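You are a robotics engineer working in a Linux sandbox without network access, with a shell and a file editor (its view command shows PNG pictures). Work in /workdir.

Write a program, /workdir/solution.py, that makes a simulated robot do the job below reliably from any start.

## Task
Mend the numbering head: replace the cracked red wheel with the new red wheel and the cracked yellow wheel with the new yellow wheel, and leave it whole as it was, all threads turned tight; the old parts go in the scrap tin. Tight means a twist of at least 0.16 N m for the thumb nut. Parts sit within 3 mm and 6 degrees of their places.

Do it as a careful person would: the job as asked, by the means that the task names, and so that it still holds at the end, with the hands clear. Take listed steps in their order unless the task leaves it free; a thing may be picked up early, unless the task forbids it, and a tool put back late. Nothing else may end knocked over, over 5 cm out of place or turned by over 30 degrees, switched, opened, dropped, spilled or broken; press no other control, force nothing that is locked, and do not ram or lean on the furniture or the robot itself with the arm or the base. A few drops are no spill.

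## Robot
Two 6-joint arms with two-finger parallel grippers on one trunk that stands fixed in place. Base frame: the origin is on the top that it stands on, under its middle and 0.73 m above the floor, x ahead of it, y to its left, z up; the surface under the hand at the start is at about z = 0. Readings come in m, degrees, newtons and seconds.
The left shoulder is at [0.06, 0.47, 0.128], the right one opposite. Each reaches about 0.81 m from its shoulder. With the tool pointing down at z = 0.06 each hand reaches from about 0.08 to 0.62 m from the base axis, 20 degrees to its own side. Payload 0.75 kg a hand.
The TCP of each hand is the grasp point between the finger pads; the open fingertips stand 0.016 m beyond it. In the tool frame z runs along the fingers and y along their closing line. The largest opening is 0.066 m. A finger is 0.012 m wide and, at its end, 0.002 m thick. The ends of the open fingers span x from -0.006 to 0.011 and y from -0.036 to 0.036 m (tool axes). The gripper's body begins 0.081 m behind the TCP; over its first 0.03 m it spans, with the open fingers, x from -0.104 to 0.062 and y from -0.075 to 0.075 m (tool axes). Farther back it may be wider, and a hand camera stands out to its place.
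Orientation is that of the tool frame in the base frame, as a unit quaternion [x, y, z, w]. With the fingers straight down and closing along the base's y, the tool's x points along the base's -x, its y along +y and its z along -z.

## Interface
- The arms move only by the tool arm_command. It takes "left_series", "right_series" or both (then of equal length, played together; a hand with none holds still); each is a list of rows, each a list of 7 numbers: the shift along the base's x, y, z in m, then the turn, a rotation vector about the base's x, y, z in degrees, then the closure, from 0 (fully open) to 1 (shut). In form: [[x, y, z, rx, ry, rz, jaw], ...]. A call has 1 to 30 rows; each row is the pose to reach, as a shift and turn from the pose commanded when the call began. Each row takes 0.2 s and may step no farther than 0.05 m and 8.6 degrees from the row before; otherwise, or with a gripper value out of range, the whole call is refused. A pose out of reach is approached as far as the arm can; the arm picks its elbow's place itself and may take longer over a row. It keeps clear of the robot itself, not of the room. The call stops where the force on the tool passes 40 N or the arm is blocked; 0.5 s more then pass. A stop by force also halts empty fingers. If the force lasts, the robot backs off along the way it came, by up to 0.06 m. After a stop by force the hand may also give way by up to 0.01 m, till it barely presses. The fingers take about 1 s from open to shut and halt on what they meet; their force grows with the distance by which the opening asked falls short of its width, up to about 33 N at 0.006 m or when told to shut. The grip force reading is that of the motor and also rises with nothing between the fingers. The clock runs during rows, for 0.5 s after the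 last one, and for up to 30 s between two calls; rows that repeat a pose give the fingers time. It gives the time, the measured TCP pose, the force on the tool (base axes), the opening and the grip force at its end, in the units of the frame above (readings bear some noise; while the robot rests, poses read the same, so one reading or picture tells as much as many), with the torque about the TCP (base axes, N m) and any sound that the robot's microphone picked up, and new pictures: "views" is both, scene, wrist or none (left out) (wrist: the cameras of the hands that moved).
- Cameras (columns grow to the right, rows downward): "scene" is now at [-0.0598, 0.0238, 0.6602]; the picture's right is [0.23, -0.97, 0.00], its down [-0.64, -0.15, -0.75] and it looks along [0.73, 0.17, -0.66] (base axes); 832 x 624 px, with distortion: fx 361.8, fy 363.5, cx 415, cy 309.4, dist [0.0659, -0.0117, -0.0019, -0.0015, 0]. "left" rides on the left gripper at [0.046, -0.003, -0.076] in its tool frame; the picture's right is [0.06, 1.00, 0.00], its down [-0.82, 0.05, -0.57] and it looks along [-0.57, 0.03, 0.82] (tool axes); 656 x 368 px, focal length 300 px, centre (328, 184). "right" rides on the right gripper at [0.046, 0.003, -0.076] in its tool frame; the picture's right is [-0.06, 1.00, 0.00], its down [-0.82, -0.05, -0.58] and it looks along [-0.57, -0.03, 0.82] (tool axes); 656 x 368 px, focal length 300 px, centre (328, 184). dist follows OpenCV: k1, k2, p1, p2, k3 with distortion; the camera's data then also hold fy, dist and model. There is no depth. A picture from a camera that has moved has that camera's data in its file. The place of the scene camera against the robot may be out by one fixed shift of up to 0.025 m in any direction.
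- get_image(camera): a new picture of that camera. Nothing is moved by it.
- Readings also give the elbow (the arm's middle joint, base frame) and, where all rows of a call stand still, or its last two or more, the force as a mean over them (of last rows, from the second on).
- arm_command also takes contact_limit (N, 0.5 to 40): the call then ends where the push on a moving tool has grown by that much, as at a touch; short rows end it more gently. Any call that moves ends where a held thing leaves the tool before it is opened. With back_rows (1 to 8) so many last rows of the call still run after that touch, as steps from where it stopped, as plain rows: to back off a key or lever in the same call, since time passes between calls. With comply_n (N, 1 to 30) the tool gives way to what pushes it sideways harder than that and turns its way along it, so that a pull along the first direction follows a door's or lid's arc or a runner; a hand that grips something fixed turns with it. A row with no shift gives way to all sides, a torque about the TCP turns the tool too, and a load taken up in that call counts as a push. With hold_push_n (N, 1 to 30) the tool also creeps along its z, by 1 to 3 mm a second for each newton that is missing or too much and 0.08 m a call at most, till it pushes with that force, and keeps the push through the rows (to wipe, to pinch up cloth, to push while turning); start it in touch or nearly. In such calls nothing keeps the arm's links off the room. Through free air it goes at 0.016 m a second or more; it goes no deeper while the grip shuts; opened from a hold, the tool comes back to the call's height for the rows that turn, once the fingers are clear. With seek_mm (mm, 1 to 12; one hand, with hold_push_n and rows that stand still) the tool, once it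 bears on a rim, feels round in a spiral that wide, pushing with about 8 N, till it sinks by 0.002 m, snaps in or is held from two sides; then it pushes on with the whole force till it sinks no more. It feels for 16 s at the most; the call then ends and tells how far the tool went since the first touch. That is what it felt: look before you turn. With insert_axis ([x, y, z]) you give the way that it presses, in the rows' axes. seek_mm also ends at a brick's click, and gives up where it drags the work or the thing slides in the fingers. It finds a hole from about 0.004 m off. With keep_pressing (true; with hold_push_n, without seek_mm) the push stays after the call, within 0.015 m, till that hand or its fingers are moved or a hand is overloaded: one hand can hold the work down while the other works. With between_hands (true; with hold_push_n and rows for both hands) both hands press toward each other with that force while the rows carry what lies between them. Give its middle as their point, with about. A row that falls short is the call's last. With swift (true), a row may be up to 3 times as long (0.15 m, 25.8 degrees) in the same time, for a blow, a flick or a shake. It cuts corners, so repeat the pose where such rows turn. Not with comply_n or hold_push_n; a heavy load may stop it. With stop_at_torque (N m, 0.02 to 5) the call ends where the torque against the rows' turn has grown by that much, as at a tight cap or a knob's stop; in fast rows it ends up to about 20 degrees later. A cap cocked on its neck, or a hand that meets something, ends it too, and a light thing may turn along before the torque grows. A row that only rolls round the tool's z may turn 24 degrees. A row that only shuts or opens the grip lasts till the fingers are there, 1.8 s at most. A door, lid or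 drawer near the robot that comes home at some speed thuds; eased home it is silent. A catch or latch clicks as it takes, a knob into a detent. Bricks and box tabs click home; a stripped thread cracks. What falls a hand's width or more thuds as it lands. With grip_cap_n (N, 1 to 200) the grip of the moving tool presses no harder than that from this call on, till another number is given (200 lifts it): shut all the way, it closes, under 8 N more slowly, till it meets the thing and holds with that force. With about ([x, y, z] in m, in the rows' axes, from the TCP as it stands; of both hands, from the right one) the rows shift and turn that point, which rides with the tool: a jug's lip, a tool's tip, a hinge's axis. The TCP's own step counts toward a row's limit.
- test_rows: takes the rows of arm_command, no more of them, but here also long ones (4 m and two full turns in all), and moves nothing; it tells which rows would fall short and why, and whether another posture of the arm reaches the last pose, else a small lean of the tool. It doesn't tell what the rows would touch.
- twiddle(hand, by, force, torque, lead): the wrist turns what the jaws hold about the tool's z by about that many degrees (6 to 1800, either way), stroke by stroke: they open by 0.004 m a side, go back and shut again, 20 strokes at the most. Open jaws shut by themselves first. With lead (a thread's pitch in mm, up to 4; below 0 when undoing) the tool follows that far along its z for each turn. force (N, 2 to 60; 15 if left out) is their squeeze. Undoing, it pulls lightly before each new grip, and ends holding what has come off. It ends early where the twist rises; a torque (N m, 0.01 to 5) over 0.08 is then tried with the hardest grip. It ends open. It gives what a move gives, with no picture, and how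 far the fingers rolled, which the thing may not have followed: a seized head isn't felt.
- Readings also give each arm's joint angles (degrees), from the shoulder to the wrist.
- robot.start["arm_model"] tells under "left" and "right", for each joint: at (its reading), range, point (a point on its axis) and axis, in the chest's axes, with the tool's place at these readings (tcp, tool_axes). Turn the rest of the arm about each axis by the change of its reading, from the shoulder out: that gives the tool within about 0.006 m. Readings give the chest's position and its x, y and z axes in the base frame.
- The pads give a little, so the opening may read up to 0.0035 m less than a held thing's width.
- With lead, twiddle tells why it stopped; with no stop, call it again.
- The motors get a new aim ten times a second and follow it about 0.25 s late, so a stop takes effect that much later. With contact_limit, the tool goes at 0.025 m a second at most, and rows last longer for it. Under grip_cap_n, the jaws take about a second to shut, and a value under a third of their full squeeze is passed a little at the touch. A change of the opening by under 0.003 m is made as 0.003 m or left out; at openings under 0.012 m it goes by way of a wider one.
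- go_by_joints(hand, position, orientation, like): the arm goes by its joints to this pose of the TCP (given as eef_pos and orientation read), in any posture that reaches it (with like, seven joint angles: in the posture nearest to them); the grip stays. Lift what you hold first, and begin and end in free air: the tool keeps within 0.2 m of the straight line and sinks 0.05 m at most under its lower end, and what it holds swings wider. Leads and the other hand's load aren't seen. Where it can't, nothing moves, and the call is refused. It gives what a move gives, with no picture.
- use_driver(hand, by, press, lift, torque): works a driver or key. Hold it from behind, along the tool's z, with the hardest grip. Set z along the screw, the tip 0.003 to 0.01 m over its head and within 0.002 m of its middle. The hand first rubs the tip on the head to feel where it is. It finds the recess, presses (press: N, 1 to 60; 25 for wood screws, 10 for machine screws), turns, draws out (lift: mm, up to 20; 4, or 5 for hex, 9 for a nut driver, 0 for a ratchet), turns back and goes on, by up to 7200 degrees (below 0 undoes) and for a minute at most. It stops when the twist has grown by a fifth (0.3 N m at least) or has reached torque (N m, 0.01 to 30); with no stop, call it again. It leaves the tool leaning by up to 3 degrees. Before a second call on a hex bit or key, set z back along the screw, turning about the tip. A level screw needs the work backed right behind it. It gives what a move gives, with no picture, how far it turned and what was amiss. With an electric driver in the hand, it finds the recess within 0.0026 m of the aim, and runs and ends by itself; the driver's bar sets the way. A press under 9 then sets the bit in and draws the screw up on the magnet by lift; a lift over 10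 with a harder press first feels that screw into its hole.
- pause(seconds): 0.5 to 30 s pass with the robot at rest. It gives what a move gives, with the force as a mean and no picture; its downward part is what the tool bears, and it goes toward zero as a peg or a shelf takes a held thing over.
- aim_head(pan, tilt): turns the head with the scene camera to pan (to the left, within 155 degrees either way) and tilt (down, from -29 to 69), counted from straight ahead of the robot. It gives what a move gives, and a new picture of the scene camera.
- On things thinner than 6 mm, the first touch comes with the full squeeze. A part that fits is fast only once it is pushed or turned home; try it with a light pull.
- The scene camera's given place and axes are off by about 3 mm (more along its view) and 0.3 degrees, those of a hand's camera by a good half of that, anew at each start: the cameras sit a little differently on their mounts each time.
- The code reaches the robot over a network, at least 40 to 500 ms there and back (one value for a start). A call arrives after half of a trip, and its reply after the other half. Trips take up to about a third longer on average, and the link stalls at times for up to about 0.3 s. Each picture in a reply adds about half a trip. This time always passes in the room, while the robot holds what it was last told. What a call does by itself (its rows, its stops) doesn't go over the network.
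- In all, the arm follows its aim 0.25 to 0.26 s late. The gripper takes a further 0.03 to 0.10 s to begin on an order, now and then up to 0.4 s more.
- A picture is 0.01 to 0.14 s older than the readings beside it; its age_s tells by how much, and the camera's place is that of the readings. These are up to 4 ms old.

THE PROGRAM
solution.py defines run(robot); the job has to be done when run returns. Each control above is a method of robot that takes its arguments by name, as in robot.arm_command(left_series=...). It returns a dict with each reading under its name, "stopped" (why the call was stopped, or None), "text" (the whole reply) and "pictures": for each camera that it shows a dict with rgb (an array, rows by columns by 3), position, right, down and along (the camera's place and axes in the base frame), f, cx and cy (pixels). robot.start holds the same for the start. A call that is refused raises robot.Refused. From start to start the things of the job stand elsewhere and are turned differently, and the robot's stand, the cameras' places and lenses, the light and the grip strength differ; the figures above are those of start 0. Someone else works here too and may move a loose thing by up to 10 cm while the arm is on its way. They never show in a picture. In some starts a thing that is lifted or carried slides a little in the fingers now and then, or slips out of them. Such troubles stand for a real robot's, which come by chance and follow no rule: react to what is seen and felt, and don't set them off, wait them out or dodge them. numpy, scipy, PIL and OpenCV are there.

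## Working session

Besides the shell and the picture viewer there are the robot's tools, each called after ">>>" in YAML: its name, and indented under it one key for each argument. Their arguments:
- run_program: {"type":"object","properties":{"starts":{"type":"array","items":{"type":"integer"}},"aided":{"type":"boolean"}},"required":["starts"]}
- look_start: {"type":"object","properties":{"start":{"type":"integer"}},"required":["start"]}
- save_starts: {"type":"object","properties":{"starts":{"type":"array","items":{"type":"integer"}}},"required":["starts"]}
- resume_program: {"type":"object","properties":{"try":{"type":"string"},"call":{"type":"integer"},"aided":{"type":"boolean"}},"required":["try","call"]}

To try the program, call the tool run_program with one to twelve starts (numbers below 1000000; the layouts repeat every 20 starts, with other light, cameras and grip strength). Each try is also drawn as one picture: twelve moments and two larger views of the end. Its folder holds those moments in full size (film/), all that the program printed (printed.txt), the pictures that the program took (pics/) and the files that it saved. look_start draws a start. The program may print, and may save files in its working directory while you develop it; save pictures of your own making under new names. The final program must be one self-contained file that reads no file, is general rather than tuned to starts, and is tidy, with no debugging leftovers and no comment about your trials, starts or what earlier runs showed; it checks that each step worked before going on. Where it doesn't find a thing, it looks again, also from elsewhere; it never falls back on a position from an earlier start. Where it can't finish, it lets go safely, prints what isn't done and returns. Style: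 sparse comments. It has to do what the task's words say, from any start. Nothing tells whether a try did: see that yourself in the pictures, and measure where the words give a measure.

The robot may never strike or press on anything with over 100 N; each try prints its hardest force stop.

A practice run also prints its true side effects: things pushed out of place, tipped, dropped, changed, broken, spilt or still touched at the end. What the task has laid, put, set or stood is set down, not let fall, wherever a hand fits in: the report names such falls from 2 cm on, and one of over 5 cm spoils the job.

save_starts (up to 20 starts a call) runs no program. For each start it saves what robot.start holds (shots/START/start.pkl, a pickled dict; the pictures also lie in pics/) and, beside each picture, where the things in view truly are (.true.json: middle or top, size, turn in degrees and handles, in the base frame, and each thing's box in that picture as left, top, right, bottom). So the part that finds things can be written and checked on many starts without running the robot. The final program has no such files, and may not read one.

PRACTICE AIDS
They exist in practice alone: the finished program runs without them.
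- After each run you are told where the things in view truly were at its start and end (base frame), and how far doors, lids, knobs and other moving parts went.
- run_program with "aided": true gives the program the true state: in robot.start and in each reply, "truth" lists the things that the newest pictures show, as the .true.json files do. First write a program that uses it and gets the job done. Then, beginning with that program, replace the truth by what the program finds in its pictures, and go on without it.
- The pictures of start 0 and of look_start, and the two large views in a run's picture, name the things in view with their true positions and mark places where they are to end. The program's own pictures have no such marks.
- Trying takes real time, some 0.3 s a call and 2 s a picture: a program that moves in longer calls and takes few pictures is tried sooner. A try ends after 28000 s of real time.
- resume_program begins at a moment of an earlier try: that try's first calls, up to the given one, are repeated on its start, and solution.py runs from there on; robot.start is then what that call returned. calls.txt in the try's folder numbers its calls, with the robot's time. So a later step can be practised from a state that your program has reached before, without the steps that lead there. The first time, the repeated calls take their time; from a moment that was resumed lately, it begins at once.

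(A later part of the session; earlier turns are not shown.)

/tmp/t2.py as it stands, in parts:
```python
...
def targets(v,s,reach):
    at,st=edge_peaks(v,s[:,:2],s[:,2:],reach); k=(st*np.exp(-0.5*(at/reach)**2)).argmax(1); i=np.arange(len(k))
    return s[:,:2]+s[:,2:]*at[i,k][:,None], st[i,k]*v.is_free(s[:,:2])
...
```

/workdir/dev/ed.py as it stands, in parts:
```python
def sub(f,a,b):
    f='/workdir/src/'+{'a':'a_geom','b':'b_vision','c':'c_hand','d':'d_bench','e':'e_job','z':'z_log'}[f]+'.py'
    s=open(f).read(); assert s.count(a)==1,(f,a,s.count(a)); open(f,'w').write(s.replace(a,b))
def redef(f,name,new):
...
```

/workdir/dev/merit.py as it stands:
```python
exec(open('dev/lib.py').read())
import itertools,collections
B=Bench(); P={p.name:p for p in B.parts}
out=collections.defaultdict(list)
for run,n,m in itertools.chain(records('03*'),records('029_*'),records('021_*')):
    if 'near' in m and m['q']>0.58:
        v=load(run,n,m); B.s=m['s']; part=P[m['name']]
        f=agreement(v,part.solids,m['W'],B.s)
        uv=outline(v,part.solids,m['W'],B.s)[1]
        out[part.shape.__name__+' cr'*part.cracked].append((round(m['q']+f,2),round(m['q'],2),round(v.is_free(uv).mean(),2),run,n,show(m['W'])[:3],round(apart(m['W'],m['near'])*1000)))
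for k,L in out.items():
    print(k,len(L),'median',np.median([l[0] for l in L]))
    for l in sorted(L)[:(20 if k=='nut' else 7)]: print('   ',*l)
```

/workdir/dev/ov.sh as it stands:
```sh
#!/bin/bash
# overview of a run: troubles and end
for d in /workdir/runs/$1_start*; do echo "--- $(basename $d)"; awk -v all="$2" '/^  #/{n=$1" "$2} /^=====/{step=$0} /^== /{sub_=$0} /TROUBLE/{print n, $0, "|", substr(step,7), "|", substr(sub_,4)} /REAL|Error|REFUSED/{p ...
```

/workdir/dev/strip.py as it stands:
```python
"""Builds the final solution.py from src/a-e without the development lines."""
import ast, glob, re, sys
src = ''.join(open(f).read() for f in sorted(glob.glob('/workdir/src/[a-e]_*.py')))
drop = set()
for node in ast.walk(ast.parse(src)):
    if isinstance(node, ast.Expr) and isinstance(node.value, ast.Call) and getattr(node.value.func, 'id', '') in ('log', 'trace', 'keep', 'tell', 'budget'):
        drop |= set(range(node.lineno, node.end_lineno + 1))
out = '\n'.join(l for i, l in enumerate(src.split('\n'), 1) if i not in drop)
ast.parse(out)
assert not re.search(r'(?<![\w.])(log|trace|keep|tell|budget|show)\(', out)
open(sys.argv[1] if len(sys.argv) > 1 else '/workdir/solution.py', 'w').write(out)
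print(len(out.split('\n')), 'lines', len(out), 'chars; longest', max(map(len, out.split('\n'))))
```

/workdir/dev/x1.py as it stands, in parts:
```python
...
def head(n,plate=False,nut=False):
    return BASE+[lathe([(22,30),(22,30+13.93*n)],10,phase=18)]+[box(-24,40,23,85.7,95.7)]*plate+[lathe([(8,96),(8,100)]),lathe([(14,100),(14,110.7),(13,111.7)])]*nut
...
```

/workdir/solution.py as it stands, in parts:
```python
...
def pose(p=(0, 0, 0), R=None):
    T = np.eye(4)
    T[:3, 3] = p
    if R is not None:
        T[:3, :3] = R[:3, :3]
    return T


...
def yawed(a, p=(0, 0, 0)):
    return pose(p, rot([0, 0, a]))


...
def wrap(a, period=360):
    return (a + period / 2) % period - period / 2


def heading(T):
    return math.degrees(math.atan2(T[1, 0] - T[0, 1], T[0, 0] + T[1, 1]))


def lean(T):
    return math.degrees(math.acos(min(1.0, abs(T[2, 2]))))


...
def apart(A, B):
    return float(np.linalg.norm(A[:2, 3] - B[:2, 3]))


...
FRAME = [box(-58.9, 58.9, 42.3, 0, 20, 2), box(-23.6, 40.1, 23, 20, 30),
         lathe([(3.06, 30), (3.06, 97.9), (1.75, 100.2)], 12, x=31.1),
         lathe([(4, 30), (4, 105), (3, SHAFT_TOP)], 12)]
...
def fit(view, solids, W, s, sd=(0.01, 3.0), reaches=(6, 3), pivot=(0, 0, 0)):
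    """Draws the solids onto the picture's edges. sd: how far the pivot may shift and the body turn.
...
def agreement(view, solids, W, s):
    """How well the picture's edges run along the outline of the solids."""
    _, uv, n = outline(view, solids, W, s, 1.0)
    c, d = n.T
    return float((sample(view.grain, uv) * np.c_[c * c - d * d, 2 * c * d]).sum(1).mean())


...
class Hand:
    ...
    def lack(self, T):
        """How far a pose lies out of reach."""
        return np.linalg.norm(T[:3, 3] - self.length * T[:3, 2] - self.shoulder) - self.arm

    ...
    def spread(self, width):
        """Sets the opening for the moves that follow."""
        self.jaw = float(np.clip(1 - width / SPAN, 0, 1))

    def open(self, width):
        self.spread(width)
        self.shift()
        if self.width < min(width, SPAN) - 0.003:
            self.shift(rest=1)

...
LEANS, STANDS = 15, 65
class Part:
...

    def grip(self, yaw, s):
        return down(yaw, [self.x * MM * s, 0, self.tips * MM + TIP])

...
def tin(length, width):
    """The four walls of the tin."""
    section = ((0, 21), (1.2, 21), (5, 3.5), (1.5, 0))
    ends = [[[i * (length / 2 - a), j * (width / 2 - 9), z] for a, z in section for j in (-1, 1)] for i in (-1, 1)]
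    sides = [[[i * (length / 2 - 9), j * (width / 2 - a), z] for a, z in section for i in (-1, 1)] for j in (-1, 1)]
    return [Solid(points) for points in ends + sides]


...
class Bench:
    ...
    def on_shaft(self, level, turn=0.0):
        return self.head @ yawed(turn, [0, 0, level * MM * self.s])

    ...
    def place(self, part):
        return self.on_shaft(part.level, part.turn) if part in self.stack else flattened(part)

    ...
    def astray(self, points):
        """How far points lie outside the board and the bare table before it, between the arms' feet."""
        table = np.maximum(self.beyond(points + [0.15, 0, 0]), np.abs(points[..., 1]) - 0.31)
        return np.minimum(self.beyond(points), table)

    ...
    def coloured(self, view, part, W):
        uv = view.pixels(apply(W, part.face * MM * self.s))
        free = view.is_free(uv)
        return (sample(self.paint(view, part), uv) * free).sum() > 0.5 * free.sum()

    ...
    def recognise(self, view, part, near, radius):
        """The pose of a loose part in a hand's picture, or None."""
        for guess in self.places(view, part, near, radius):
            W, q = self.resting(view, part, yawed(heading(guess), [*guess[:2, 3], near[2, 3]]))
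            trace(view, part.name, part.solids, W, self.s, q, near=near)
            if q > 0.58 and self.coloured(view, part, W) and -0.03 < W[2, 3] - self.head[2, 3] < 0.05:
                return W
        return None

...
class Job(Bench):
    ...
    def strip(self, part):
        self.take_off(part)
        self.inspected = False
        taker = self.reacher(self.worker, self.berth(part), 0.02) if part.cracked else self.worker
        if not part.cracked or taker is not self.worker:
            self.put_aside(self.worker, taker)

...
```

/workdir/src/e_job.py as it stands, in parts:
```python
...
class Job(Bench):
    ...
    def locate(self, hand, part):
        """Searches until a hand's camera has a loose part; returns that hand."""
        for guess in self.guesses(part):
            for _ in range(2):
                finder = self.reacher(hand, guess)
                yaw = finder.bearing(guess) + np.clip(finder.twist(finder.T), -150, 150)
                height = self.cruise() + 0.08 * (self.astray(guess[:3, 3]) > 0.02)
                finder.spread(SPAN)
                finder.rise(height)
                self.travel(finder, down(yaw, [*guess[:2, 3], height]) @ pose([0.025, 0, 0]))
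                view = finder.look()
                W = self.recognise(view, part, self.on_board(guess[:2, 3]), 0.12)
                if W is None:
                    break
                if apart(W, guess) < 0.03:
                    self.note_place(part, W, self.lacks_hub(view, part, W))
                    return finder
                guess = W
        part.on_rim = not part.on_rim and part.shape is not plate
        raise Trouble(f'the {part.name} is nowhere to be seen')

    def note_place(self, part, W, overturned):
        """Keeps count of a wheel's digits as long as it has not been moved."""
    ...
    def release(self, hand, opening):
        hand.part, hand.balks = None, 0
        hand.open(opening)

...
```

```bash
cd /workdir; sed -i "s/for l in sorted(L)\[:(20 if k=='nut' else 7)\]/for l in sorted(L)[20:30]/; s/if 'near' in m and m\['q'\]>0.58:/if 'near' in m and m['q']>0.58 and 'nut' in m['name']:/" dev/merit.py; python dev/merit.py
```

```text
nut 65 median 1.66
    1.2 0.6 1.0 030_start47 613 [553.9, -26.1, 11.3] 78
    1.23 0.64 1.0 031_start16 297 [515.3, -156.3, -1.5] 119
    1.47 0.8 1.0 031_start4 282 [157.3, 32.5, -13.1] 13
    1.55 0.8 1.0 031_start1 337 [156.4, 51.0, -7.5] 11
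    1.56 0.67 1.0 031_start2 209 [388.0, 188.7, 22.3] 4
    1.58 0.74 1.0 021_start41 419 [281.0, 272.4, 3.2] 3
    1.58 0.76 1.0 029_start22 653 [308.7, 202.2, -4.8] 4
    1.59 0.72 1.0 021_start49 517 [366.0, 253.9, 8.5] 3
    1.61 0.75 1.0 029_start22 612 [233.2, 34.8, -0.1] 5
    1.62 0.79 1.0 021_start48 399 [463.0, 275.3, -1.3] 16
```

```bash
cd /workdir; python - <<'E'
exec(open('dev/ed.py').read())
sub('d','''            if q > 0.58 and self.coloured(view, part, W) and -0.03 < W[2, 3] - self.head[2, 3] < 0.05:''',
'''            clear = q > 0.58 and (self.astray(W[:3, 3]) < 0.015 or q + agreement(view, part.solids, W, self.s) > 1.33)
            if clear and self.coloured(view, part, W) and -0.03 < W[2, 3] - self.head[2, 3] < 0.05:''')
sub('d','''"""The pose of a loose part in a hand's picture, or None."""''','''"""The pose of a loose part in a hand's picture, or None. Among other things the match has to be better."""''')
E
cat src/[a-e]_*.py src/z_log.py dev/x_rim.py > solution.py
```

```text
(no output)
```

>>> run_program:
  starts: [2,4,16,7]
  aided: true

```text
start 2: the program ran to its end; ended at 604 s after 431 calls; force stops 2, the hardest at 49 N; side effects: none; picture: runs/032_start2/film.png
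truly, at the start (base frame, m): white wheel middle [0.325, 0.067, 0.04], turned -85.0 degrees; red wheel middle [0.299, 0.217, 0.012], turned -121.0 degrees; blue wheel middle [0.325, 0.067, 0.065], turned -85.0 degrees; yellow wheel middle [0.304, 0.402, 0.011], turned -169.0 degrees; end plate middle [0.326, 0.06, 0.089], turned -85.0 degrees; thumb nut middle [0.325, 0.067, 0.102], turned -85.0 degrees; cracked red wheel middle [0.325, 0.067, 0.053], turned -85.0 degrees; cracked yellow wheel middle [0.325, 0.067, 0.078], turned -85.0 degrees; scrap tin top [0.397, -0.126, 0.01], turned -85.0 degrees; numbering press knob middle [0.356, -0.628, 0.069], turned to -0.0 degrees (shut 0.0, open 18.0); service block middle [0.325, 0.067, 0.055], turned -85.0 degrees; postage printer print key middle [0.603, -0.395, 0.124], slid to -0.0 (shut 0.0, open 0.003); grey baize board middle [0.325, 0.067, 0.0], turned -85.0 degrees; numbering press middle [0.36, -0.627, 0.037], turned -85.0 degrees; postage printer middle [0.615, -0.394, 0.057], turned -85.0 degrees; sleeve heat sealer bar middle [0.564, 0.314, 0.091], turned to -0.0 degrees (shut 0.0, open 24.0)
truly, at the end (base frame, m): white wheel middle [0.324, 0.066, 0.04], turned -86.0 degrees; red wheel middle [0.316, 0.192, 0.012], turned 165.0 degrees; blue wheel middle [0.325, 0.066, 0.065], turned -86.0 degrees; yellow wheel middle [0.304, 0.403, 0.011], turned -168.0 degrees; end plate middle [0.325, 0.059, 0.089], turned -86.0 degrees; thumb nut middle [0.23, 0.224, 0.013], turned -125.0 degrees; cracked red wheel middle [0.324, 0.066, 0.053], turned -86.0 degrees; cracked yellow wheel middle [0.325, 0.066, 0.078], turned -86.0 degrees; scrap tin top [0.398, -0.127, 0.01], turned -85.0 degrees; library seal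 press lever middle [0.249, 0.529, 0.127], turned to -0.0 degrees (shut 0.0, open 26.0); library seal press seal die middle [0.276, 0.53, 0.053], slid to -0.0 (shut 0.0, open 0.016); library seal press middle [0.276, 0.53, 0.044], turned -88.0 degrees; numbering press knob middle [0.356, -0.628, 0.069], turned to -0.0 degrees (shut 0.0, open 18.0); coin counting bank zero key middle [0.466, 0.592, 0.074], slid to -0.0 (shut 0.0, open 0.003); hole punch lever middle [0.222, 0.706, 0.069], turned to -0.0 degrees (shut 0.0, open 20.0); numbering press middle [0.36, -0.627, 0.037], turned -85.0 degrees
truly, parts that move: numbering press knob turns from 0 (shut) to 18 (open) degrees: -0 at the start, -0 to -0 on the way, -0 at the end; postage printer print key slides from 0 (shut) to 3 (open) mm: -0 at the start, -0 to -0 on the way, -0 at the end; sleeve heat sealer bar turns from 0 (shut) to 24 (open) degrees: -0 at the start, -0 to -0 on the way, -0 at the end; library seal press lever turns from 0 (shut) to 26 (open) degrees: -0 at the start, -0 to -0 on the way, -0 at the end; library seal press seal die slides from 0 (shut) to 16 (open) mm: -0 at the start, -0 to -0 on the way, -0 at the end; coin counting bank zero key slides from 0 (shut) to 3 (open) mm: -0 at the start, -0 to -0 on the way, -0 at the end; hole punch lever turns from 0 (shut) to 20 (open) degrees: -0 at the start, -0 to -0 on the way, -0 at the end

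start 4: the program ran to its end; ended at 342 s after 313 calls; force stops 0; side effects: none; picture: runs/032_start4/film.png
truly, at the start (base frame, m): white wheel middle [0.362, 0.107, 0.048], turned -97.0 degrees; red wheel middle [0.476, 0.186, 0.018], turned -60.0 degrees; blue wheel middle [0.362, 0.107, 0.075], turned -97.0 degrees; yellow wheel middle [0.45, 0.39, 0.018], turned 134.0 degrees; end plate middle [0.361, 0.099, 0.101], turned -97.0 degrees; thumb nut middle [0.362, 0.107, 0.114], turned -97.0 degrees; cracked red wheel middle [0.362, 0.107, 0.061], turned -97.0 degrees; cracked yellow wheel middle [0.362, 0.107, 0.089], turned -97.0 degrees; scrap tin top [0.391, -0.094, 0.015], turned -97.0 degrees; scrap tin middle [0.391, -0.094, 0.022], turned -97.0 degrees; service block middle [0.362, 0.107, 0.064], turned -97.0 degrees; grey baize board middle [0.362, 0.107, 0.005], turned -97.0 degrees; leaflet middle [0.616, -0.078, 0.122], turned -103.0 degrees; picture postcard middle [0.732, -0.124, 0.308], turned -97.0 degrees; library seal press lever middle [0.366, 0.565, 0.132], turned to -0.0 degrees (shut 0.0, open 26.0); postage printer print key middle [0.537, -0.403, 0.13], slid to -0.0 (shut 0.0, open 0.003)
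truly, at the end (base frame, m): white wheel middle [0.364, 0.108, 0.048], turned -99.0 degrees; red wheel middle [0.476, 0.186, 0.018], turned -60.0 degrees; blue wheel middle [0.364, 0.108, 0.075], turned -99.0 degrees; yellow wheel middle [0.373, 0.237, 0.018], turned 147.0 degrees; end plate middle [0.362, 0.099, 0.101], turned -98.0 degrees; thumb nut middle [0.294, 0.239, 0.018], turned 24.0 degrees; cracked red wheel middle [0.364, 0.108, 0.061], turned -99.0 degrees; cracked yellow wheel middle [0.364, 0.108, 0.089], turned -99.0 degrees; scrap tin top [0.391, -0.094, 0.015], turned -97.0 degrees; library seal press lever middle [0.366, 0.565, 0.132], turned to -0.0 degrees (shut 0.0, open 26.0); numbering press knob middle [0.248, -0.579, 0.075], turned to -0.0 degrees (shut 0.0, open 18.0); library seal press seal die middle [0.393, 0.562, 0.058], slid to -0.0 (shut 0.0, open 0.016); numbering press middle [0.251, -0.579, 0.043], turned -97.0 degrees; library seal press middle [0.393, 0.562, 0.05], turned -97.0 degrees; postage printer print key middle [0.537, -0.403, 0.13], slid to -0.0 (shut 0.0, open 0.003); postage printer middle [0.55, -0.404, 0.062], turned -97.0 degrees
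truly, parts that move: library seal press lever turns from 0 (shut) to 26 (open) degrees: -0 at the start, -0 to -0 on the way, -0 at the end; postage printer print key slides from 0 (shut) to 3 (open) mm: -0 at the start, -0 to -0 on the way, -0 at the end; library seal press seal die slides from 0 (shut) to 16 (open) mm: -0 at the start, -0 to -0 on the way, -0 at the end; numbering press knob turns from 0 (shut) to 18 (open) degrees: -0 at the start, -0 to -0 on the way, -0 at the end; hole punch lever turns from 0 (shut) to 20 (open) degrees: -0 at the start, -0 to -0 on the way, -0 at the end; sleeve heat sealer bar turns from 0 (shut) to 24 (open) degrees: -0 at the start, -0 to -0 on the way, -0 at the end; coin counting bank zero key slides from 0 (shut) to 3 (open) mm: -0 at the start, -0 to -0 on the way, -0 at the end

start 16: the program ran to its end; ended at 457 s after 399 calls; force stops 0; side effects: none; picture: runs/032_start16/film.png
truly, at the start (base frame, m): white wheel middle [0.357, 0.169, 0.043], turned -97.0 degrees; red wheel middle [0.378, 0.329, 0.015], turned -177.0 degrees; blue wheel middle [0.357, 0.169, 0.07], turned -97.0 degrees; yellow wheel middle [0.395, 0.43, 0.015], turned 136.0 degrees; end plate middle [0.356, 0.161, 0.095], turned -97.0 degrees; thumb nut middle [0.357, 0.169, 0.108], turned -97.0 degrees; cracked red wheel middle [0.357, 0.169, 0.057], turned -97.0 degrees; cracked yellow wheel middle [0.357, 0.169, 0.083], turned -97.0 degrees; scrap tin top [0.387, -0.043, 0.012], turned -97.0 degrees; scrap tin middle [0.387, -0.043, 0.02], turned -97.0 degrees; service block middle [0.357, 0.169, 0.059], turned -97.0 degrees; grey baize board middle [0.357, 0.169, 0.002], turned -97.0 degrees; library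 seal press lever middle [0.361, 0.627, 0.129], turned to -0.0 degrees (shut 0.0, open 26.0); leaflet middle [0.585, -0.057, 0.122], turned -99.0 degrees; library seal press seal die middle [0.388, 0.624, 0.055], slid to -0.0 (shut 0.0, open 0.016); sleeve heat sealer bar middle [0.642, 0.362, 0.092], turned to -0.0 degrees (shut 0.0, open 24.0)
truly, at the end (base frame, m): white wheel middle [0.357, 0.169, 0.043], turned -97.0 degrees; red wheel middle [0.378, 0.329, 0.015], turned -177.0 degrees; blue wheel middle [0.357, 0.169, 0.07], turned -97.0 degrees; yellow wheel middle [0.293, 0.298, 0.015], turned 145.0 degrees; end plate middle [0.356, 0.161, 0.095], turned -97.0 degrees; thumb nut middle [0.303, 0.401, 0.015], turned -35.0 degrees; cracked red wheel middle [0.357, 0.169, 0.057], turned -97.0 degrees; cracked yellow wheel middle [0.357, 0.169, 0.083], turned -97.0 degrees; scrap tin top [0.387, -0.043, 0.012], turned -97.0 degrees; numbering press knob middle [0.245, -0.517, 0.071], turned to -0.0 degrees (shut 0.0, open 18.0); library seal press lever middle [0.361, 0.627, 0.129], turned to -0.0 degrees (shut 0.0, open 26.0); numbering press middle [0.248, -0.518, 0.039], turned -97.0 degrees; library seal press seal die middle [0.388, 0.624, 0.055], slid to -0.0 (shut 0.0, open 0.016); library seal press middle [0.388, 0.624, 0.046], turned -97.0 degrees; postage printer print key middle [0.534, -0.341, 0.126], slid to -0.0 (shut 0.0, open 0.003); postcard bundle middle [0.543, -0.568, 0.051], turned -116.0 degrees
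truly, parts that move: library seal press lever turns from 0 (shut) to 26 (open) degrees: -0 at the start, -0 to -0 on the way, -0 at the end; library seal press seal die slides from 0 (shut) to 16 (open) mm: -0 at the start, -0 to -0 on the way, -0 at the end; sleeve heat sealer bar turns from 0 (shut) to 24 (open) degrees: -0 at the start, -0 to -0 on the way, -0 at the end; postage printer print key slides from 0 (shut) to 3 (open) mm: -0 at the start, -0 to -0 on the way, -0 at the end; numbering press knob turns from 0 (shut) to 18 (open) degrees: -0 at the start, -0 to -0 on the way, -0 at the end; coin counting bank zero key slides from 0 (shut) to 3 (open) mm: -0 at the start, -0 to -0 on the way, -0 at the end

start 7: the program ran to its end; ended at 519 s after 416 calls; force stops 0; side effects: none; picture: runs/032_start7/film.png
truly, at the start (base frame, m): white wheel middle [0.353, 0.197, 0.041], turned -91.0 degrees; red wheel middle [0.398, 0.333, 0.014], turned -65.0 degrees; blue wheel middle [0.353, 0.197, 0.067], turned -91.0 degrees; yellow wheel middle [0.327, 0.508, 0.014], turned -42.0 degrees; end plate middle [0.353, 0.19, 0.091], turned -91.0 degrees; thumb nut middle [0.353, 0.197, 0.104], turned -91.0 degrees; cracked red wheel middle [0.353, 0.197, 0.054], turned -91.0 degrees; cracked yellow wheel middle [0.353, 0.197, 0.08], turned -91.0 degrees; scrap tin top [0.4, 0.001, 0.011], turned -91.0 degrees; scrap tin middle [0.4, 0.001, 0.018], turned -91.0 degrees; service block middle [0.353, 0.197, 0.057], turned -91.0 degrees; grey baize board middle [0.353, 0.197, 0.002], turned -91.0 degrees; leaflet middle [0.612, 0.066, 0.128], turned -89.0 degrees; library seal press lever middle [0.311, 0.653, 0.129], turned to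 -0.0 degrees (shut 0.0, open 26.0); sleeve heat sealer bar middle [0.617, 0.416, 0.092], turned to -0.0 degrees (shut 0.0, open 24.0); sleeve heat sealer middle [0.606, 0.417, 0.034], turned -91.0 degrees
truly, at the end (base frame, m): white wheel middle [0.345, 0.194, 0.041], turned -100.0 degrees; red wheel middle [0.351, 0.327, 0.014], turned -162.0 degrees; blue wheel middle [0.345, 0.194, 0.067], turned -100.0 degrees; yellow wheel middle [0.327, 0.508, 0.014], turned -42.0 degrees; end plate middle [0.344, 0.187, 0.091], turned -100.0 degrees; thumb nut middle [0.433, 0.376, 0.014], turned 101.0 degrees; cracked red wheel middle [0.345, 0.194, 0.054], turned -100.0 degrees; cracked yellow wheel middle [0.345, 0.194, 0.08], turned -100.0 degrees; scrap tin top [0.4, 0.001, 0.011], turned -91.0 degrees; numbering press knob middle [0.308, -0.497, 0.071], turned to -0.0 degrees (shut 0.0, open 18.0); library seal press lever middle [0.311, 0.653, 0.129], turned to -0.0 degrees (shut 0.0, open 26.0); numbering press middle [0.311, -0.497, 0.039], turned -91.0 degrees; library seal press seal die middle [0.339, 0.653, 0.055], slid to -0.0 (shut 0.0, open 0.016); library seal press middle [0.339, 0.653, 0.046], turned -91.0 degrees; postage printer print key middle [0.578, -0.293, 0.126], slid to -0.0 (shut 0.0, open 0.003); sleeve heat sealer bar middle [0.617, 0.416, 0.092], turned to -0.0 degrees (shut 0.0, open 24.0)
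truly, parts that move: library seal press lever turns from 0 (shut) to 26 (open) degrees: -0 at the start, -0 to -0 on the way, -0 at the end; sleeve heat sealer bar turns from 0 (shut) to 24 (open) degrees: -0 at the start, -0 to -0 on the way, -0 at the end; library seal press seal die slides from 0 (shut) to 16 (open) mm: -0 at the start, -0 to -0 on the way, -0 at the end; numbering press knob turns from 0 (shut) to 18 (open) degrees: -0 at the start, -0 to -0 on the way, -0 at the end; postage printer print key slides from 0 (shut) to 3 (open) mm: -0 at the start, -0 to -0 on the way, -0 at the end; desk right top drawer slides from 0 (shut) to 360 (open) mm: 0 at the start, 0 to 0 on the way, 0 at the end
```

```bash
cd /workdir; dev/ov.sh 032 all | grep -v "nut left -1[0-9][0-9]\.\|nut left -9[0-9]\." | cut -c1-120; grep -B4 "TROUBLE" runs/032_start2/log.txt | grep -v aim-read | cut -c1-220
```

```text
--- 032_start16
#14 20 ===== stage stand yellow wheel
#20 29 == grasp yellow wheel left -162
#30 38 == put aside yellow wheel
#32 41 TROUBLE the yellow wheel slipped from the fingers | stage stand yellow wheel | put aside yellow wheel
#40 50 == grasp yellow wheel left 162
#50 59 == put aside yellow wheel
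#61 72 == grasp yellow wheel left -162
#80 90 TROUBLE something is in the way of the left hand | stage stand yellow wheel | grasp yellow wheel left -162
#85 96 == grasp yellow wheel left -18
#94 104 == put aside yellow wheel
#105 118 == grasp yellow wheel left -54
#121 132 TROUBLE something is in the way of the left hand | stage stand yellow wheel | grasp yellow wheel left -54
#121 132 ===== rescue yellow wheel
#121 132 ===== stage stand thumb nut
#241 283 == put aside thumb nut
#254 298 == grasp thumb nut left -54
#279 324 TROUBLE something is in the way of the thumb nut | stage stand thumb nut | grasp thumb nut left -54
#280 326 == put aside thumb nut
#293 342 == grasp thumb nut left 18
#302 349 == put aside thumb nut
#315 365 == grasp thumb nut left -18
#343 396 ===== rescue thumb nut
#345 398 == grasp thumb nut left 162
#354 405 == put aside thumb nut
#365 418 TROUBLE something is in the way of the thumb nut | rescue thumb nut | put aside thumb nut
#366 419 == put aside thumb nut
#377 433 == grasp thumb nut left 18
#385 440 == put aside thumb nut
#399 457 REAL 965.941 CPU 15.092 15:26:11
--- 032_start2
#16 26 ===== stage stand red wheel
#21 35 == grasp red wheel left -18
#30 45 == put aside red wheel
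#41 60 == grasp red wheel left 54
#70 98 ===== rescue red wheel
#105 146 TROUBLE the red wheel is nowhere to be seen | rescue red wheel | grasp red wheel left 54
#109 152 == grasp red wheel left -18
#121 166 == put aside red wheel
#132 183 == grasp red wheel left -18
#141 193 == turn over red wheel
#157 219 == put aside red wheel
#173 249 == grasp red wheel left 162
#186 264 == put aside red wheel
#195 278 ===== stage stand thumb nut
#362 513 == put aside thumb nut
#373 528 == grasp thumb nut left -54
#387 546 TROUBLE the left hand ran into something | stage stand thumb nut | grasp thumb nut left -54
#394 558 == grasp thumb nut left -54
#402 566 == put aside thumb nut
#413 582 == grasp thumb nut left -54
#427 598 TROUBLE the left hand ran into something | stage stand thumb nut | grasp thumb nut left -54
#427 598 ===== rescue thumb nut
#431 604 REAL 1184.222 CPU 19.102 15:29:53
--- 032_start4
#15 22 ===== stage stand yellow wheel
#21 30 == grasp yellow wheel left 162
#32 39 == put aside yellow wheel
#44 53 == grasp yellow wheel left 162
#58 67 TROUBLE something is in the way of the left hand | stage stand yellow wheel | grasp yellow wheel left 162
#64 75 == grasp yellow wheel left -18
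#74 83 == put aside yellow wheel
#85 96 == grasp yellow wheel left -54
#101 110 TROUBLE something is in the way of the left hand | stage stand yellow wheel | grasp yellow wheel left -54
#107 118 == grasp yellow wheel left -18
#116 125 == put aside yellow wheel
#127 138 == grasp yellow wheel left -54
#142 151 TROUBLE something is in the way of the left hand | stage stand yellow wheel | grasp yellow wheel left -54
#142 151 ===== rescue yellow wheel
#142 151 ===== stage stand thumb nut
#234 266 == put aside thumb nut
#249 280 == grasp thumb nut left -54
#262 292 TROUBLE something is in the way of the left hand | stage stand thumb nut | grasp thumb nut left -54
#269 301 == grasp thumb nut left -90
#279 308 == put aside thumb nut
#295 325 == grasp thumb nut left -54
#308 336 TROUBLE something is in the way of the left hand | stage stand thumb nut | grasp thumb nut left -54
#311 339 ===== rescue thumb nut
#313 342 REAL 716.185 CPU 13.268 15:22:15
--- 032_start7
#17 23 ===== stage stand red wheel
#22 30 == grasp red wheel left 18
#32 40 == put aside red wheel
#43 53 == grasp red wheel left 18
#67 82 ===== rescue red wheel
#104 132 TROUBLE the red wheel is nowhere to be seen | rescue red wheel | grasp red wheel left 18
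#108 138 == grasp red wheel left -18
#116 145 == put aside red wheel
#127 160 == grasp red wheel left -18
#139 170 == turn over red wheel
#155 194 == put aside red wheel
#170 220 == grasp red wheel left 162
#186 235 == put aside red wheel
#195 247 ===== stage stand thumb nut
#331 424 == put aside thumb nut
#342 438 == grasp thumb nut left -18
#372 470 ===== rescue thumb nut
#374 473 == grasp thumb nut left 162
#384 481 == put aside thumb nut
#396 497 == grasp thumb nut left -162
#404 504 == put aside thumb nut
#416 519 REAL 977.036 CPU 19.307 15:26:35
  places red wheel [(0.05, [224.7, -111.4]), (0.04, [204.6, -175.3]), (0.04, [206.9, -195.4]), (0.03, [227.0, -131.5])]
  #105 146 R ('4r', [134.5, 12.6, -4.1, -0.3, 0.4, -12.4]) > p [403.5, -213.8, 172.9] z [-0.0, -0.3] y37.4 F [-1.9, 0.3, -1.7] T0.02 w66.0/0   
  places red wheel [(0.09, [470.7, -76.9]), (0.08, [464.8, -237.0]), (0.07, [481.4, -142.1]), (0.07, [479.0, -108.9])]
TROUBLE the red wheel is nowhere to be seen
--
  #222 312 L ('8r', [0.0, 0.0, 0.0, 0.0, 0.0, 0.0]) > p [326.1, 67.7, 125.5] z [-2.0, -2.6] y146.9 F [-0.9, 1.2, 7.8] T0.05 w23.6/33 {'hold_push_n': 7}  
  #223 313 L ('2r', [0.0, 0.0, 0.0, 0.0, 2.7, 45.6]) > p [338.8, 69.9, 122.8] z [-0.3, -3.9] y-179.9 F [3.4, -3.1, -0.3] T0.02 w0.0/26 {'hold_push_n': 7} stopped in row 2 (left hand): the held thing left the tool; the co
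TROUBLE the thumb nut slipped from the fingers
--
  #386 544 L ('1r', [0.2, 0.1, -5.9, 4.0, 3.1, -0.1]) > p [231.0, 220.0, 61.6] z [-20.4, 22.9] y-53.3 F [-2.8, 2.6, 1.0] T0.02 w36.2/0   
  #387 546 L ('2r', [0.0, 0.8, -30.1, 0.5, 0.3, -0.0]) > p [232.7, 220.1, 55.1] z [-19.8, 22.2] y-53.8 F [-2.1, 2.9, 5.1] T0.02 w36.2/0  stopped in row 2 (left hand): the force on the tool passed its limit at 48 N (the r
TROUBLE the left hand ran into something
--
  #426 596 L ('1r', [-0.9, -1.4, -1.8, 0.6, 0.3, -0.1]) > p [231.5, 221.9, 63.2] z [-16.9, 26.0] y-61.4 F [-7.0, 12.3, 9.9] T-0.14 w36.4/0   {'stops so far': '1, the hardest at 48 N'}
  #427 598 L ('2r', [-0.8, -1.8, -32.0, -0.1, 0.1, 0.1]) > p [232.0, 220.9, 62.7] z [-16.8, 25.8] y-61.5 F [-0.3, 0.6, 0.6] T0.00 w36.4/0  stopped in row 2 (left hand): the force on the tool passed its limit at 49 N (the
TROUBLE the left hand ran into something
```

```bash
cd /workdir; cp -r src src_032; python dev/strip.py; cat > dev/lint.py <<'E'
import ast,re,collections
src=open('/workdir/solution.py').read(); tree=ast.parse(src)
for f in ast.walk(tree):
    if isinstance(f,ast.FunctionDef):
        st={n.id for n in ast.walk(f) if isinstance(n,ast.Name) and isinstance(n.ctx,ast.Store)}|{a.arg for a in f.args.args}
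        ld={n.id for n in ast.walk(f) if isinstance(n,ast.Name) and isinstance(n.ctx,ast.Load)}
        if st-ld-{'_'}: print('unused in',f.name,st-ld-{'_'})
        if len(re.findall(r'\b'+f.name+r'\b',src))<2: print('unused function',f.name)
c=collections.Counter((n.attr,type(n.ctx).__name__) for n in ast.walk(tree) if isinstance(n,ast.Attribute))
print('attrs never read',[a for (a,k) in c if k=='Store' and (a,'Load') not in c])
for n in tree.body:
    if isinstance(n,ast.Assign):
        for t in ast.walk(n.targets[0]):
            if isinstance(t,ast.Name) and len(re.findall(r'\b'+t.id+r'\b',src))<2: print('unused const',t.id)
for i,l in enumerate(src.split('\n'),1):
    if len(l)>120: print(i,len(l),l.strip())
E
python dev/lint.py
```

```text
1529 lines 72375 chars; longest 127
unused in note_place {'self'}
unused in release {'self'}
attrs never read []
645 127 return FRAME + [solid for part in self.stack[:count] for solid in part.shape(part.seat if part.seated else part.level)]
794 124 W, _ = max((fit(view, part.solids, self.on_shaft(level, part.turn + turn), self.s, (play, (0.5, 0.5, 8)), (8, 4, 2))
811 126 fits = [(*fit(view, tin(length, width), start, 1, ((0.01, 0.01, 0.001), (0.5, 0.5, 4)), (3, 2)), score, length, width)
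1081 121 W, q = max((fit(view, part.solids, hand.T @ H, self.s, (0.004, (0.2, 0.2, 3)), (10, 5, 3), pivot) for H in slid),
1188 125 across = sorted(part.grips, key=lambda yaw: abs((self.place(part) @ part.grip(yaw, self.s))[:3, 1] @ part.at[:3, 2]))
1234 122 score -= sum(np.interp(lack[h], (-0.53, -0.33, -0.06, -0.005, 0.5), (0.2, 0, 0, 0.005, 1)) for h in (hand, taker))
1239 121 spot = spots[np.argmax(score - sum(np.linalg.norm(spots - bad, axis=1) < 0.04 for bad in self.shunned[-5:]))]
1295 122 return max((self.tin @ pose([side * (end - 0.037), 0, 0]) for side in (-1, 1)), key=lambda W: apart(W, self.head))
```

```bash
cd /workdir; python - <<'E'
exec(open('dev/ed.py').read())
sub('d','''        return FRAME + [solid for part in self.stack[:count] for solid in part.shape(part.seat if part.seated else part.level)]''',
'''        return FRAME + [solid for part in self.stack[:count]
                        for solid in part.shape(part.seat if part.seated else part.level)]''')
sub('d','''        W, _ = max((fit(view, part.solids, self.on_shaft(level, part.turn + turn), self.s, (play, (0.5, 0.5, 8)), (8, 4, 2))
                    for level in levels for turn in (-10, 0, 10)), key=quality)''',
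'''        starts = [self.on_shaft(level, part.turn + turn) for level in levels for turn in (-10, 0, 10)]
        W, _ = max((fit(view, part.solids, start, self.s, (play, (0.5, 0.5, 8)), (8, 4, 2)) for start in starts),
                   key=quality)''')
sub('d','''        fits = [(*fit(view, tin(length, width), start, 1, ((0.01, 0.01, 0.001), (0.5, 0.5, 4)), (3, 2)), score, length, width)
                for score, start in found for length in (120, 128, 136) for width in (80, 86, 92)]
        W, q, score, *size = max(''','''        sizes = [(length, width) for length in (120, 128, 136) for width in (80, 86, 92)]
        fits = [(*fit(view, tin(*size), start, 1, ((0.01, 0.01, 0.001), (0.5, 0.5, 4)), (3, 2)), score, size)
                for score, start in found for size in sizes]
        W, q, score, size = max(''')
sub('e','''        W, q = max((fit(view, part.solids, hand.T @ H, self.s, (0.004, (0.2, 0.2, 3)), (10, 5, 3), pivot) for H in slid),
                   key=quality)''','''        W, q = max((fit(view, part.solids, hand.T @ H, self.s, (0.004, (0.2, 0.2, 3)), (10, 5, 3), pivot)
                    for H in slid), key=quality)''')
sub('e','''        across = sorted(part.grips, key=lambda yaw: abs((self.place(part) @ part.grip(yaw, self.s))[:3, 1] @ part.at[:3, 2]))''',
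'''        W, axis = self.place(part), part.at[:3, 2]
        across = sorted(part.grips, key=lambda yaw: abs((W @ part.grip(yaw, self.s))[:3, 1] @ axis))''')
sub('e','''        score -= sum(np.interp(lack[h], (-0.53, -0.33, -0.06, -0.005, 0.5), (0.2, 0, 0, 0.005, 1)) for h in (hand, taker))''',
'''        for h in hand, taker:
            score -= np.interp(lack[h], (-0.53, -0.33, -0.06, -0.005, 0.5), (0.2, 0, 0, 0.005, 1))''')
sub('e','''            spot = spots[np.argmax(score - sum(np.linalg.norm(spots - bad, axis=1) < 0.04 for bad in self.shunned[-5:]))]''',
'''            tried = sum(np.linalg.norm(spots - bad, axis=1) < 0.04 for bad in self.shunned[-5:])
            spot = spots[np.argmax(score - tried)]''')
sub('e','''        return max((self.tin @ pose([side * (end - 0.037), 0, 0]) for side in (-1, 1)), key=lambda W: apart(W, self.head))''',
'''        ends = [self.tin @ pose([side * (end - 0.037), 0, 0]) for side in (-1, 1)]
        return max(ends, key=lambda W: apart(W, self.head))''')
# release belongs to the hand, note_place to the part
redef('e','release','')
redef('e','note_place','')
import re
s=open('src/e_job.py').read()
s=re.sub(r'self\.release\((\w+), ',r'\1.release(',s)
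s=s.replace('self.note_place(part, W,','part.seen_at(W,')
open('src/e_job.py','w').write(s)
sub('c','''    def open(self, width):
        self.spread(width)''','''    def release(self, width):
        self.part, self.balks = None, 0
        self.spread(width)''')
sub('d','''    def grip(self, yaw, s):''','''    def seen_at(self, W, overturned):
        """Keeps count of a wheel's digits as long as it has not been moved."""
        if self.shape is wheel and self.at is not None:
            turn = wrap(heading(W) - heading(self.at))
            W = W @ yawed(wrap(turn, 36) - turn)
            self.oriented &= apart(W, self.at) < 0.02 and abs(wrap(turn, 36)) < 11
        self.at, self.on_rim = W, lean(W) > STANDS
        self.overturned = overturned and not self.cracked and not self.on_rim

    def grip(self, yaw, s):''')
E
grep -n "\.open(\|note_place\|self.release" src/*.py; python dev/strip.py; python dev/lint.py; python -c "
import solution"; diff <(cat src_032/[a-e]*.py) <(cat src/[a-e]*.py) | head -150
```

```text
1533 lines 72430 chars; longest 120
attrs never read []
445c445,446
<     def open(self, width):
---
>     def release(self, width):
>         self.part, self.balks = None, 0
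542a544,552
>     def seen_at(self, W, overturned):
>         """Keeps count of a wheel's digits as long as it has not been moved."""
>         if self.shape is wheel and self.at is not None:
>             turn = wrap(heading(W) - heading(self.at))
>             W = W @ yawed(wrap(turn, 36) - turn)
>             self.oriented &= apart(W, self.at) < 0.02 and abs(wrap(turn, 36)) < 11
>         self.at, self.on_rim = W, lean(W) > STANDS
>         self.overturned = overturned and not self.cracked and not self.on_rim
> 
648c658,659
<         return FRAME + [solid for part in self.stack[:count] for solid in part.shape(part.seat if part.seated else part.level)]
---
>         return FRAME + [solid for part in self.stack[:count]
>                         for solid in part.shape(part.seat if part.seated else part.level)]
800,801c811,813
<         W, _ = max((fit(view, part.solids, self.on_shaft(level, part.turn + turn), self.s, (play, (0.5, 0.5, 8)), (8, 4, 2))
<                     for level in levels for turn in (-10, 0, 10)), key=quality)
---
>         starts = [self.on_shaft(level, part.turn + turn) for level in levels for turn in (-10, 0, 10)]
>         W, _ = max((fit(view, part.solids, start, self.s, (play, (0.5, 0.5, 8)), (8, 4, 2)) for start in starts),
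>                    key=quality)
820,822c832,835
<         fits = [(*fit(view, tin(length, width), start, 1, ((0.01, 0.01, 0.001), (0.5, 0.5, 4)), (3, 2)), score, length, width)
<                 for score, start in found for length in (120, 128, 136) for width in (80, 86, 92)]
<         W, q, score, *size = max(fits, key=lambda entry: entry[1] + entry[2])
---
>         sizes = [(length, width) for length in (120, 128, 136) for width in (80, 86, 92)]
>         fits = [(*fit(view, tin(*size), start, 1, ((0.01, 0.01, 0.001), (0.5, 0.5, 4)), (3, 2)), score, size)
>                 for score, start in found for size in sizes]
>         W, q, score, size = max(fits, key=lambda entry: entry[1] + entry[2])
1027c1040
<                     self.note_place(part, W, self.lacks_hub(view, part, W))
---
>                     part.seen_at(W, self.lacks_hub(view, part, W))
1033,1041d1045
<     def note_place(self, part, W, overturned):
<         """Keeps count of a wheel's digits as long as it has not been moved."""
<         if part.shape is wheel and part.at is not None:
<             turn = wrap(heading(W) - heading(part.at))
<             W = W @ yawed(wrap(turn, 36) - turn)
<             part.oriented &= apart(W, part.at) < 0.02 and abs(wrap(turn, 36)) < 11
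<         part.at, part.on_rim = W, lean(W) > STANDS
<         part.overturned = overturned and not part.cracked and not part.on_rim
< 
1059c1063
<         self.note_place(part, W, self.lacks_hub(view, part, W) or self.shows_collar(view, part, W))
---
>         part.seen_at(W, self.lacks_hub(view, part, W) or self.shows_collar(view, part, W))
1101,1102c1105,1106
<         W, q = max((fit(view, part.solids, hand.T @ H, self.s, (0.004, (0.2, 0.2, 3)), (10, 5, 3), pivot) for H in slid),
<                    key=quality)
---
>         W, q = max((fit(view, part.solids, hand.T @ H, self.s, (0.004, (0.2, 0.2, 3)), (10, 5, 3), pivot)
>                     for H in slid), key=quality)
1143,1146d1146
<     def release(self, hand, opening):
<         hand.part, hand.balks = None, 0
<         hand.open(opening)
< 
1212c1212,1213
<         across = sorted(part.grips, key=lambda yaw: abs((self.place(part) @ part.grip(yaw, self.s))[:3, 1] @ part.at[:3, 2]))
---
>         W, axis = self.place(part), part.at[:3, 2]
>         across = sorted(part.grips, key=lambda yaw: abs((W @ part.grip(yaw, self.s))[:3, 1] @ axis))
1251c1252
<         self.release(giver, SPAN)
---
>         giver.release(SPAN)
1264c1265,1266
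<         score -= sum(np.interp(lack[h], (-0.53, -0.33, -0.06, -0.005, 0.5), (0.2, 0, 0, 0.005, 1)) for h in (hand, taker))
---
>         for h in hand, taker:
>             score -= np.interp(lack[h], (-0.53, -0.33, -0.06, -0.005, 0.5), (0.2, 0, 0, 0.005, 1))
1269c1271,1272
<             spot = spots[np.argmax(score - sum(np.linalg.norm(spots - bad, axis=1) < 0.04 for bad in self.shunned[-5:]))]
---
>             tried = sum(np.linalg.norm(spots - bad, axis=1) < 0.04 for bad in self.shunned[-5:])
>             spot = spots[np.argmax(score - tried)]
1308c1311
<         self.release(hand, opening)
---
>         hand.release(opening)
1328c1331,1332
<         return max((self.tin @ pose([side * (end - 0.037), 0, 0]) for side in (-1, 1)), key=lambda W: apart(W, self.head))
---
>         ends = [self.tin @ pose([side * (end - 0.037), 0, 0]) for side in (-1, 1)]
>         return max(ends, key=lambda W: apart(W, self.head))
1372c1376
<         self.release(hand, part.opening(self.s))
---
>         hand.release(part.opening(self.s))
1450c1454
<             self.release(hand, self.nut.opening(self.s))
---
>             hand.release(self.nut.opening(self.s))
1467c1471
<             self.release(hand, part.opening(self.s))
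---
>             hand.release(part.opening(self.s))
1499c1503
<                 self.release(hand, max(hand.width, hand.full + 0.012))
---
>                 hand.release(max(hand.width, hand.full + 0.012))
```

```bash
cd /workdir; cp solution.py dev/final_033.py; tail -3 runs/032_start7/calls.txt | cut -c1-250
```

```text
414 516.1 s arm_command
415 517.5 s arm_command
416 519.3 s arm_command
```

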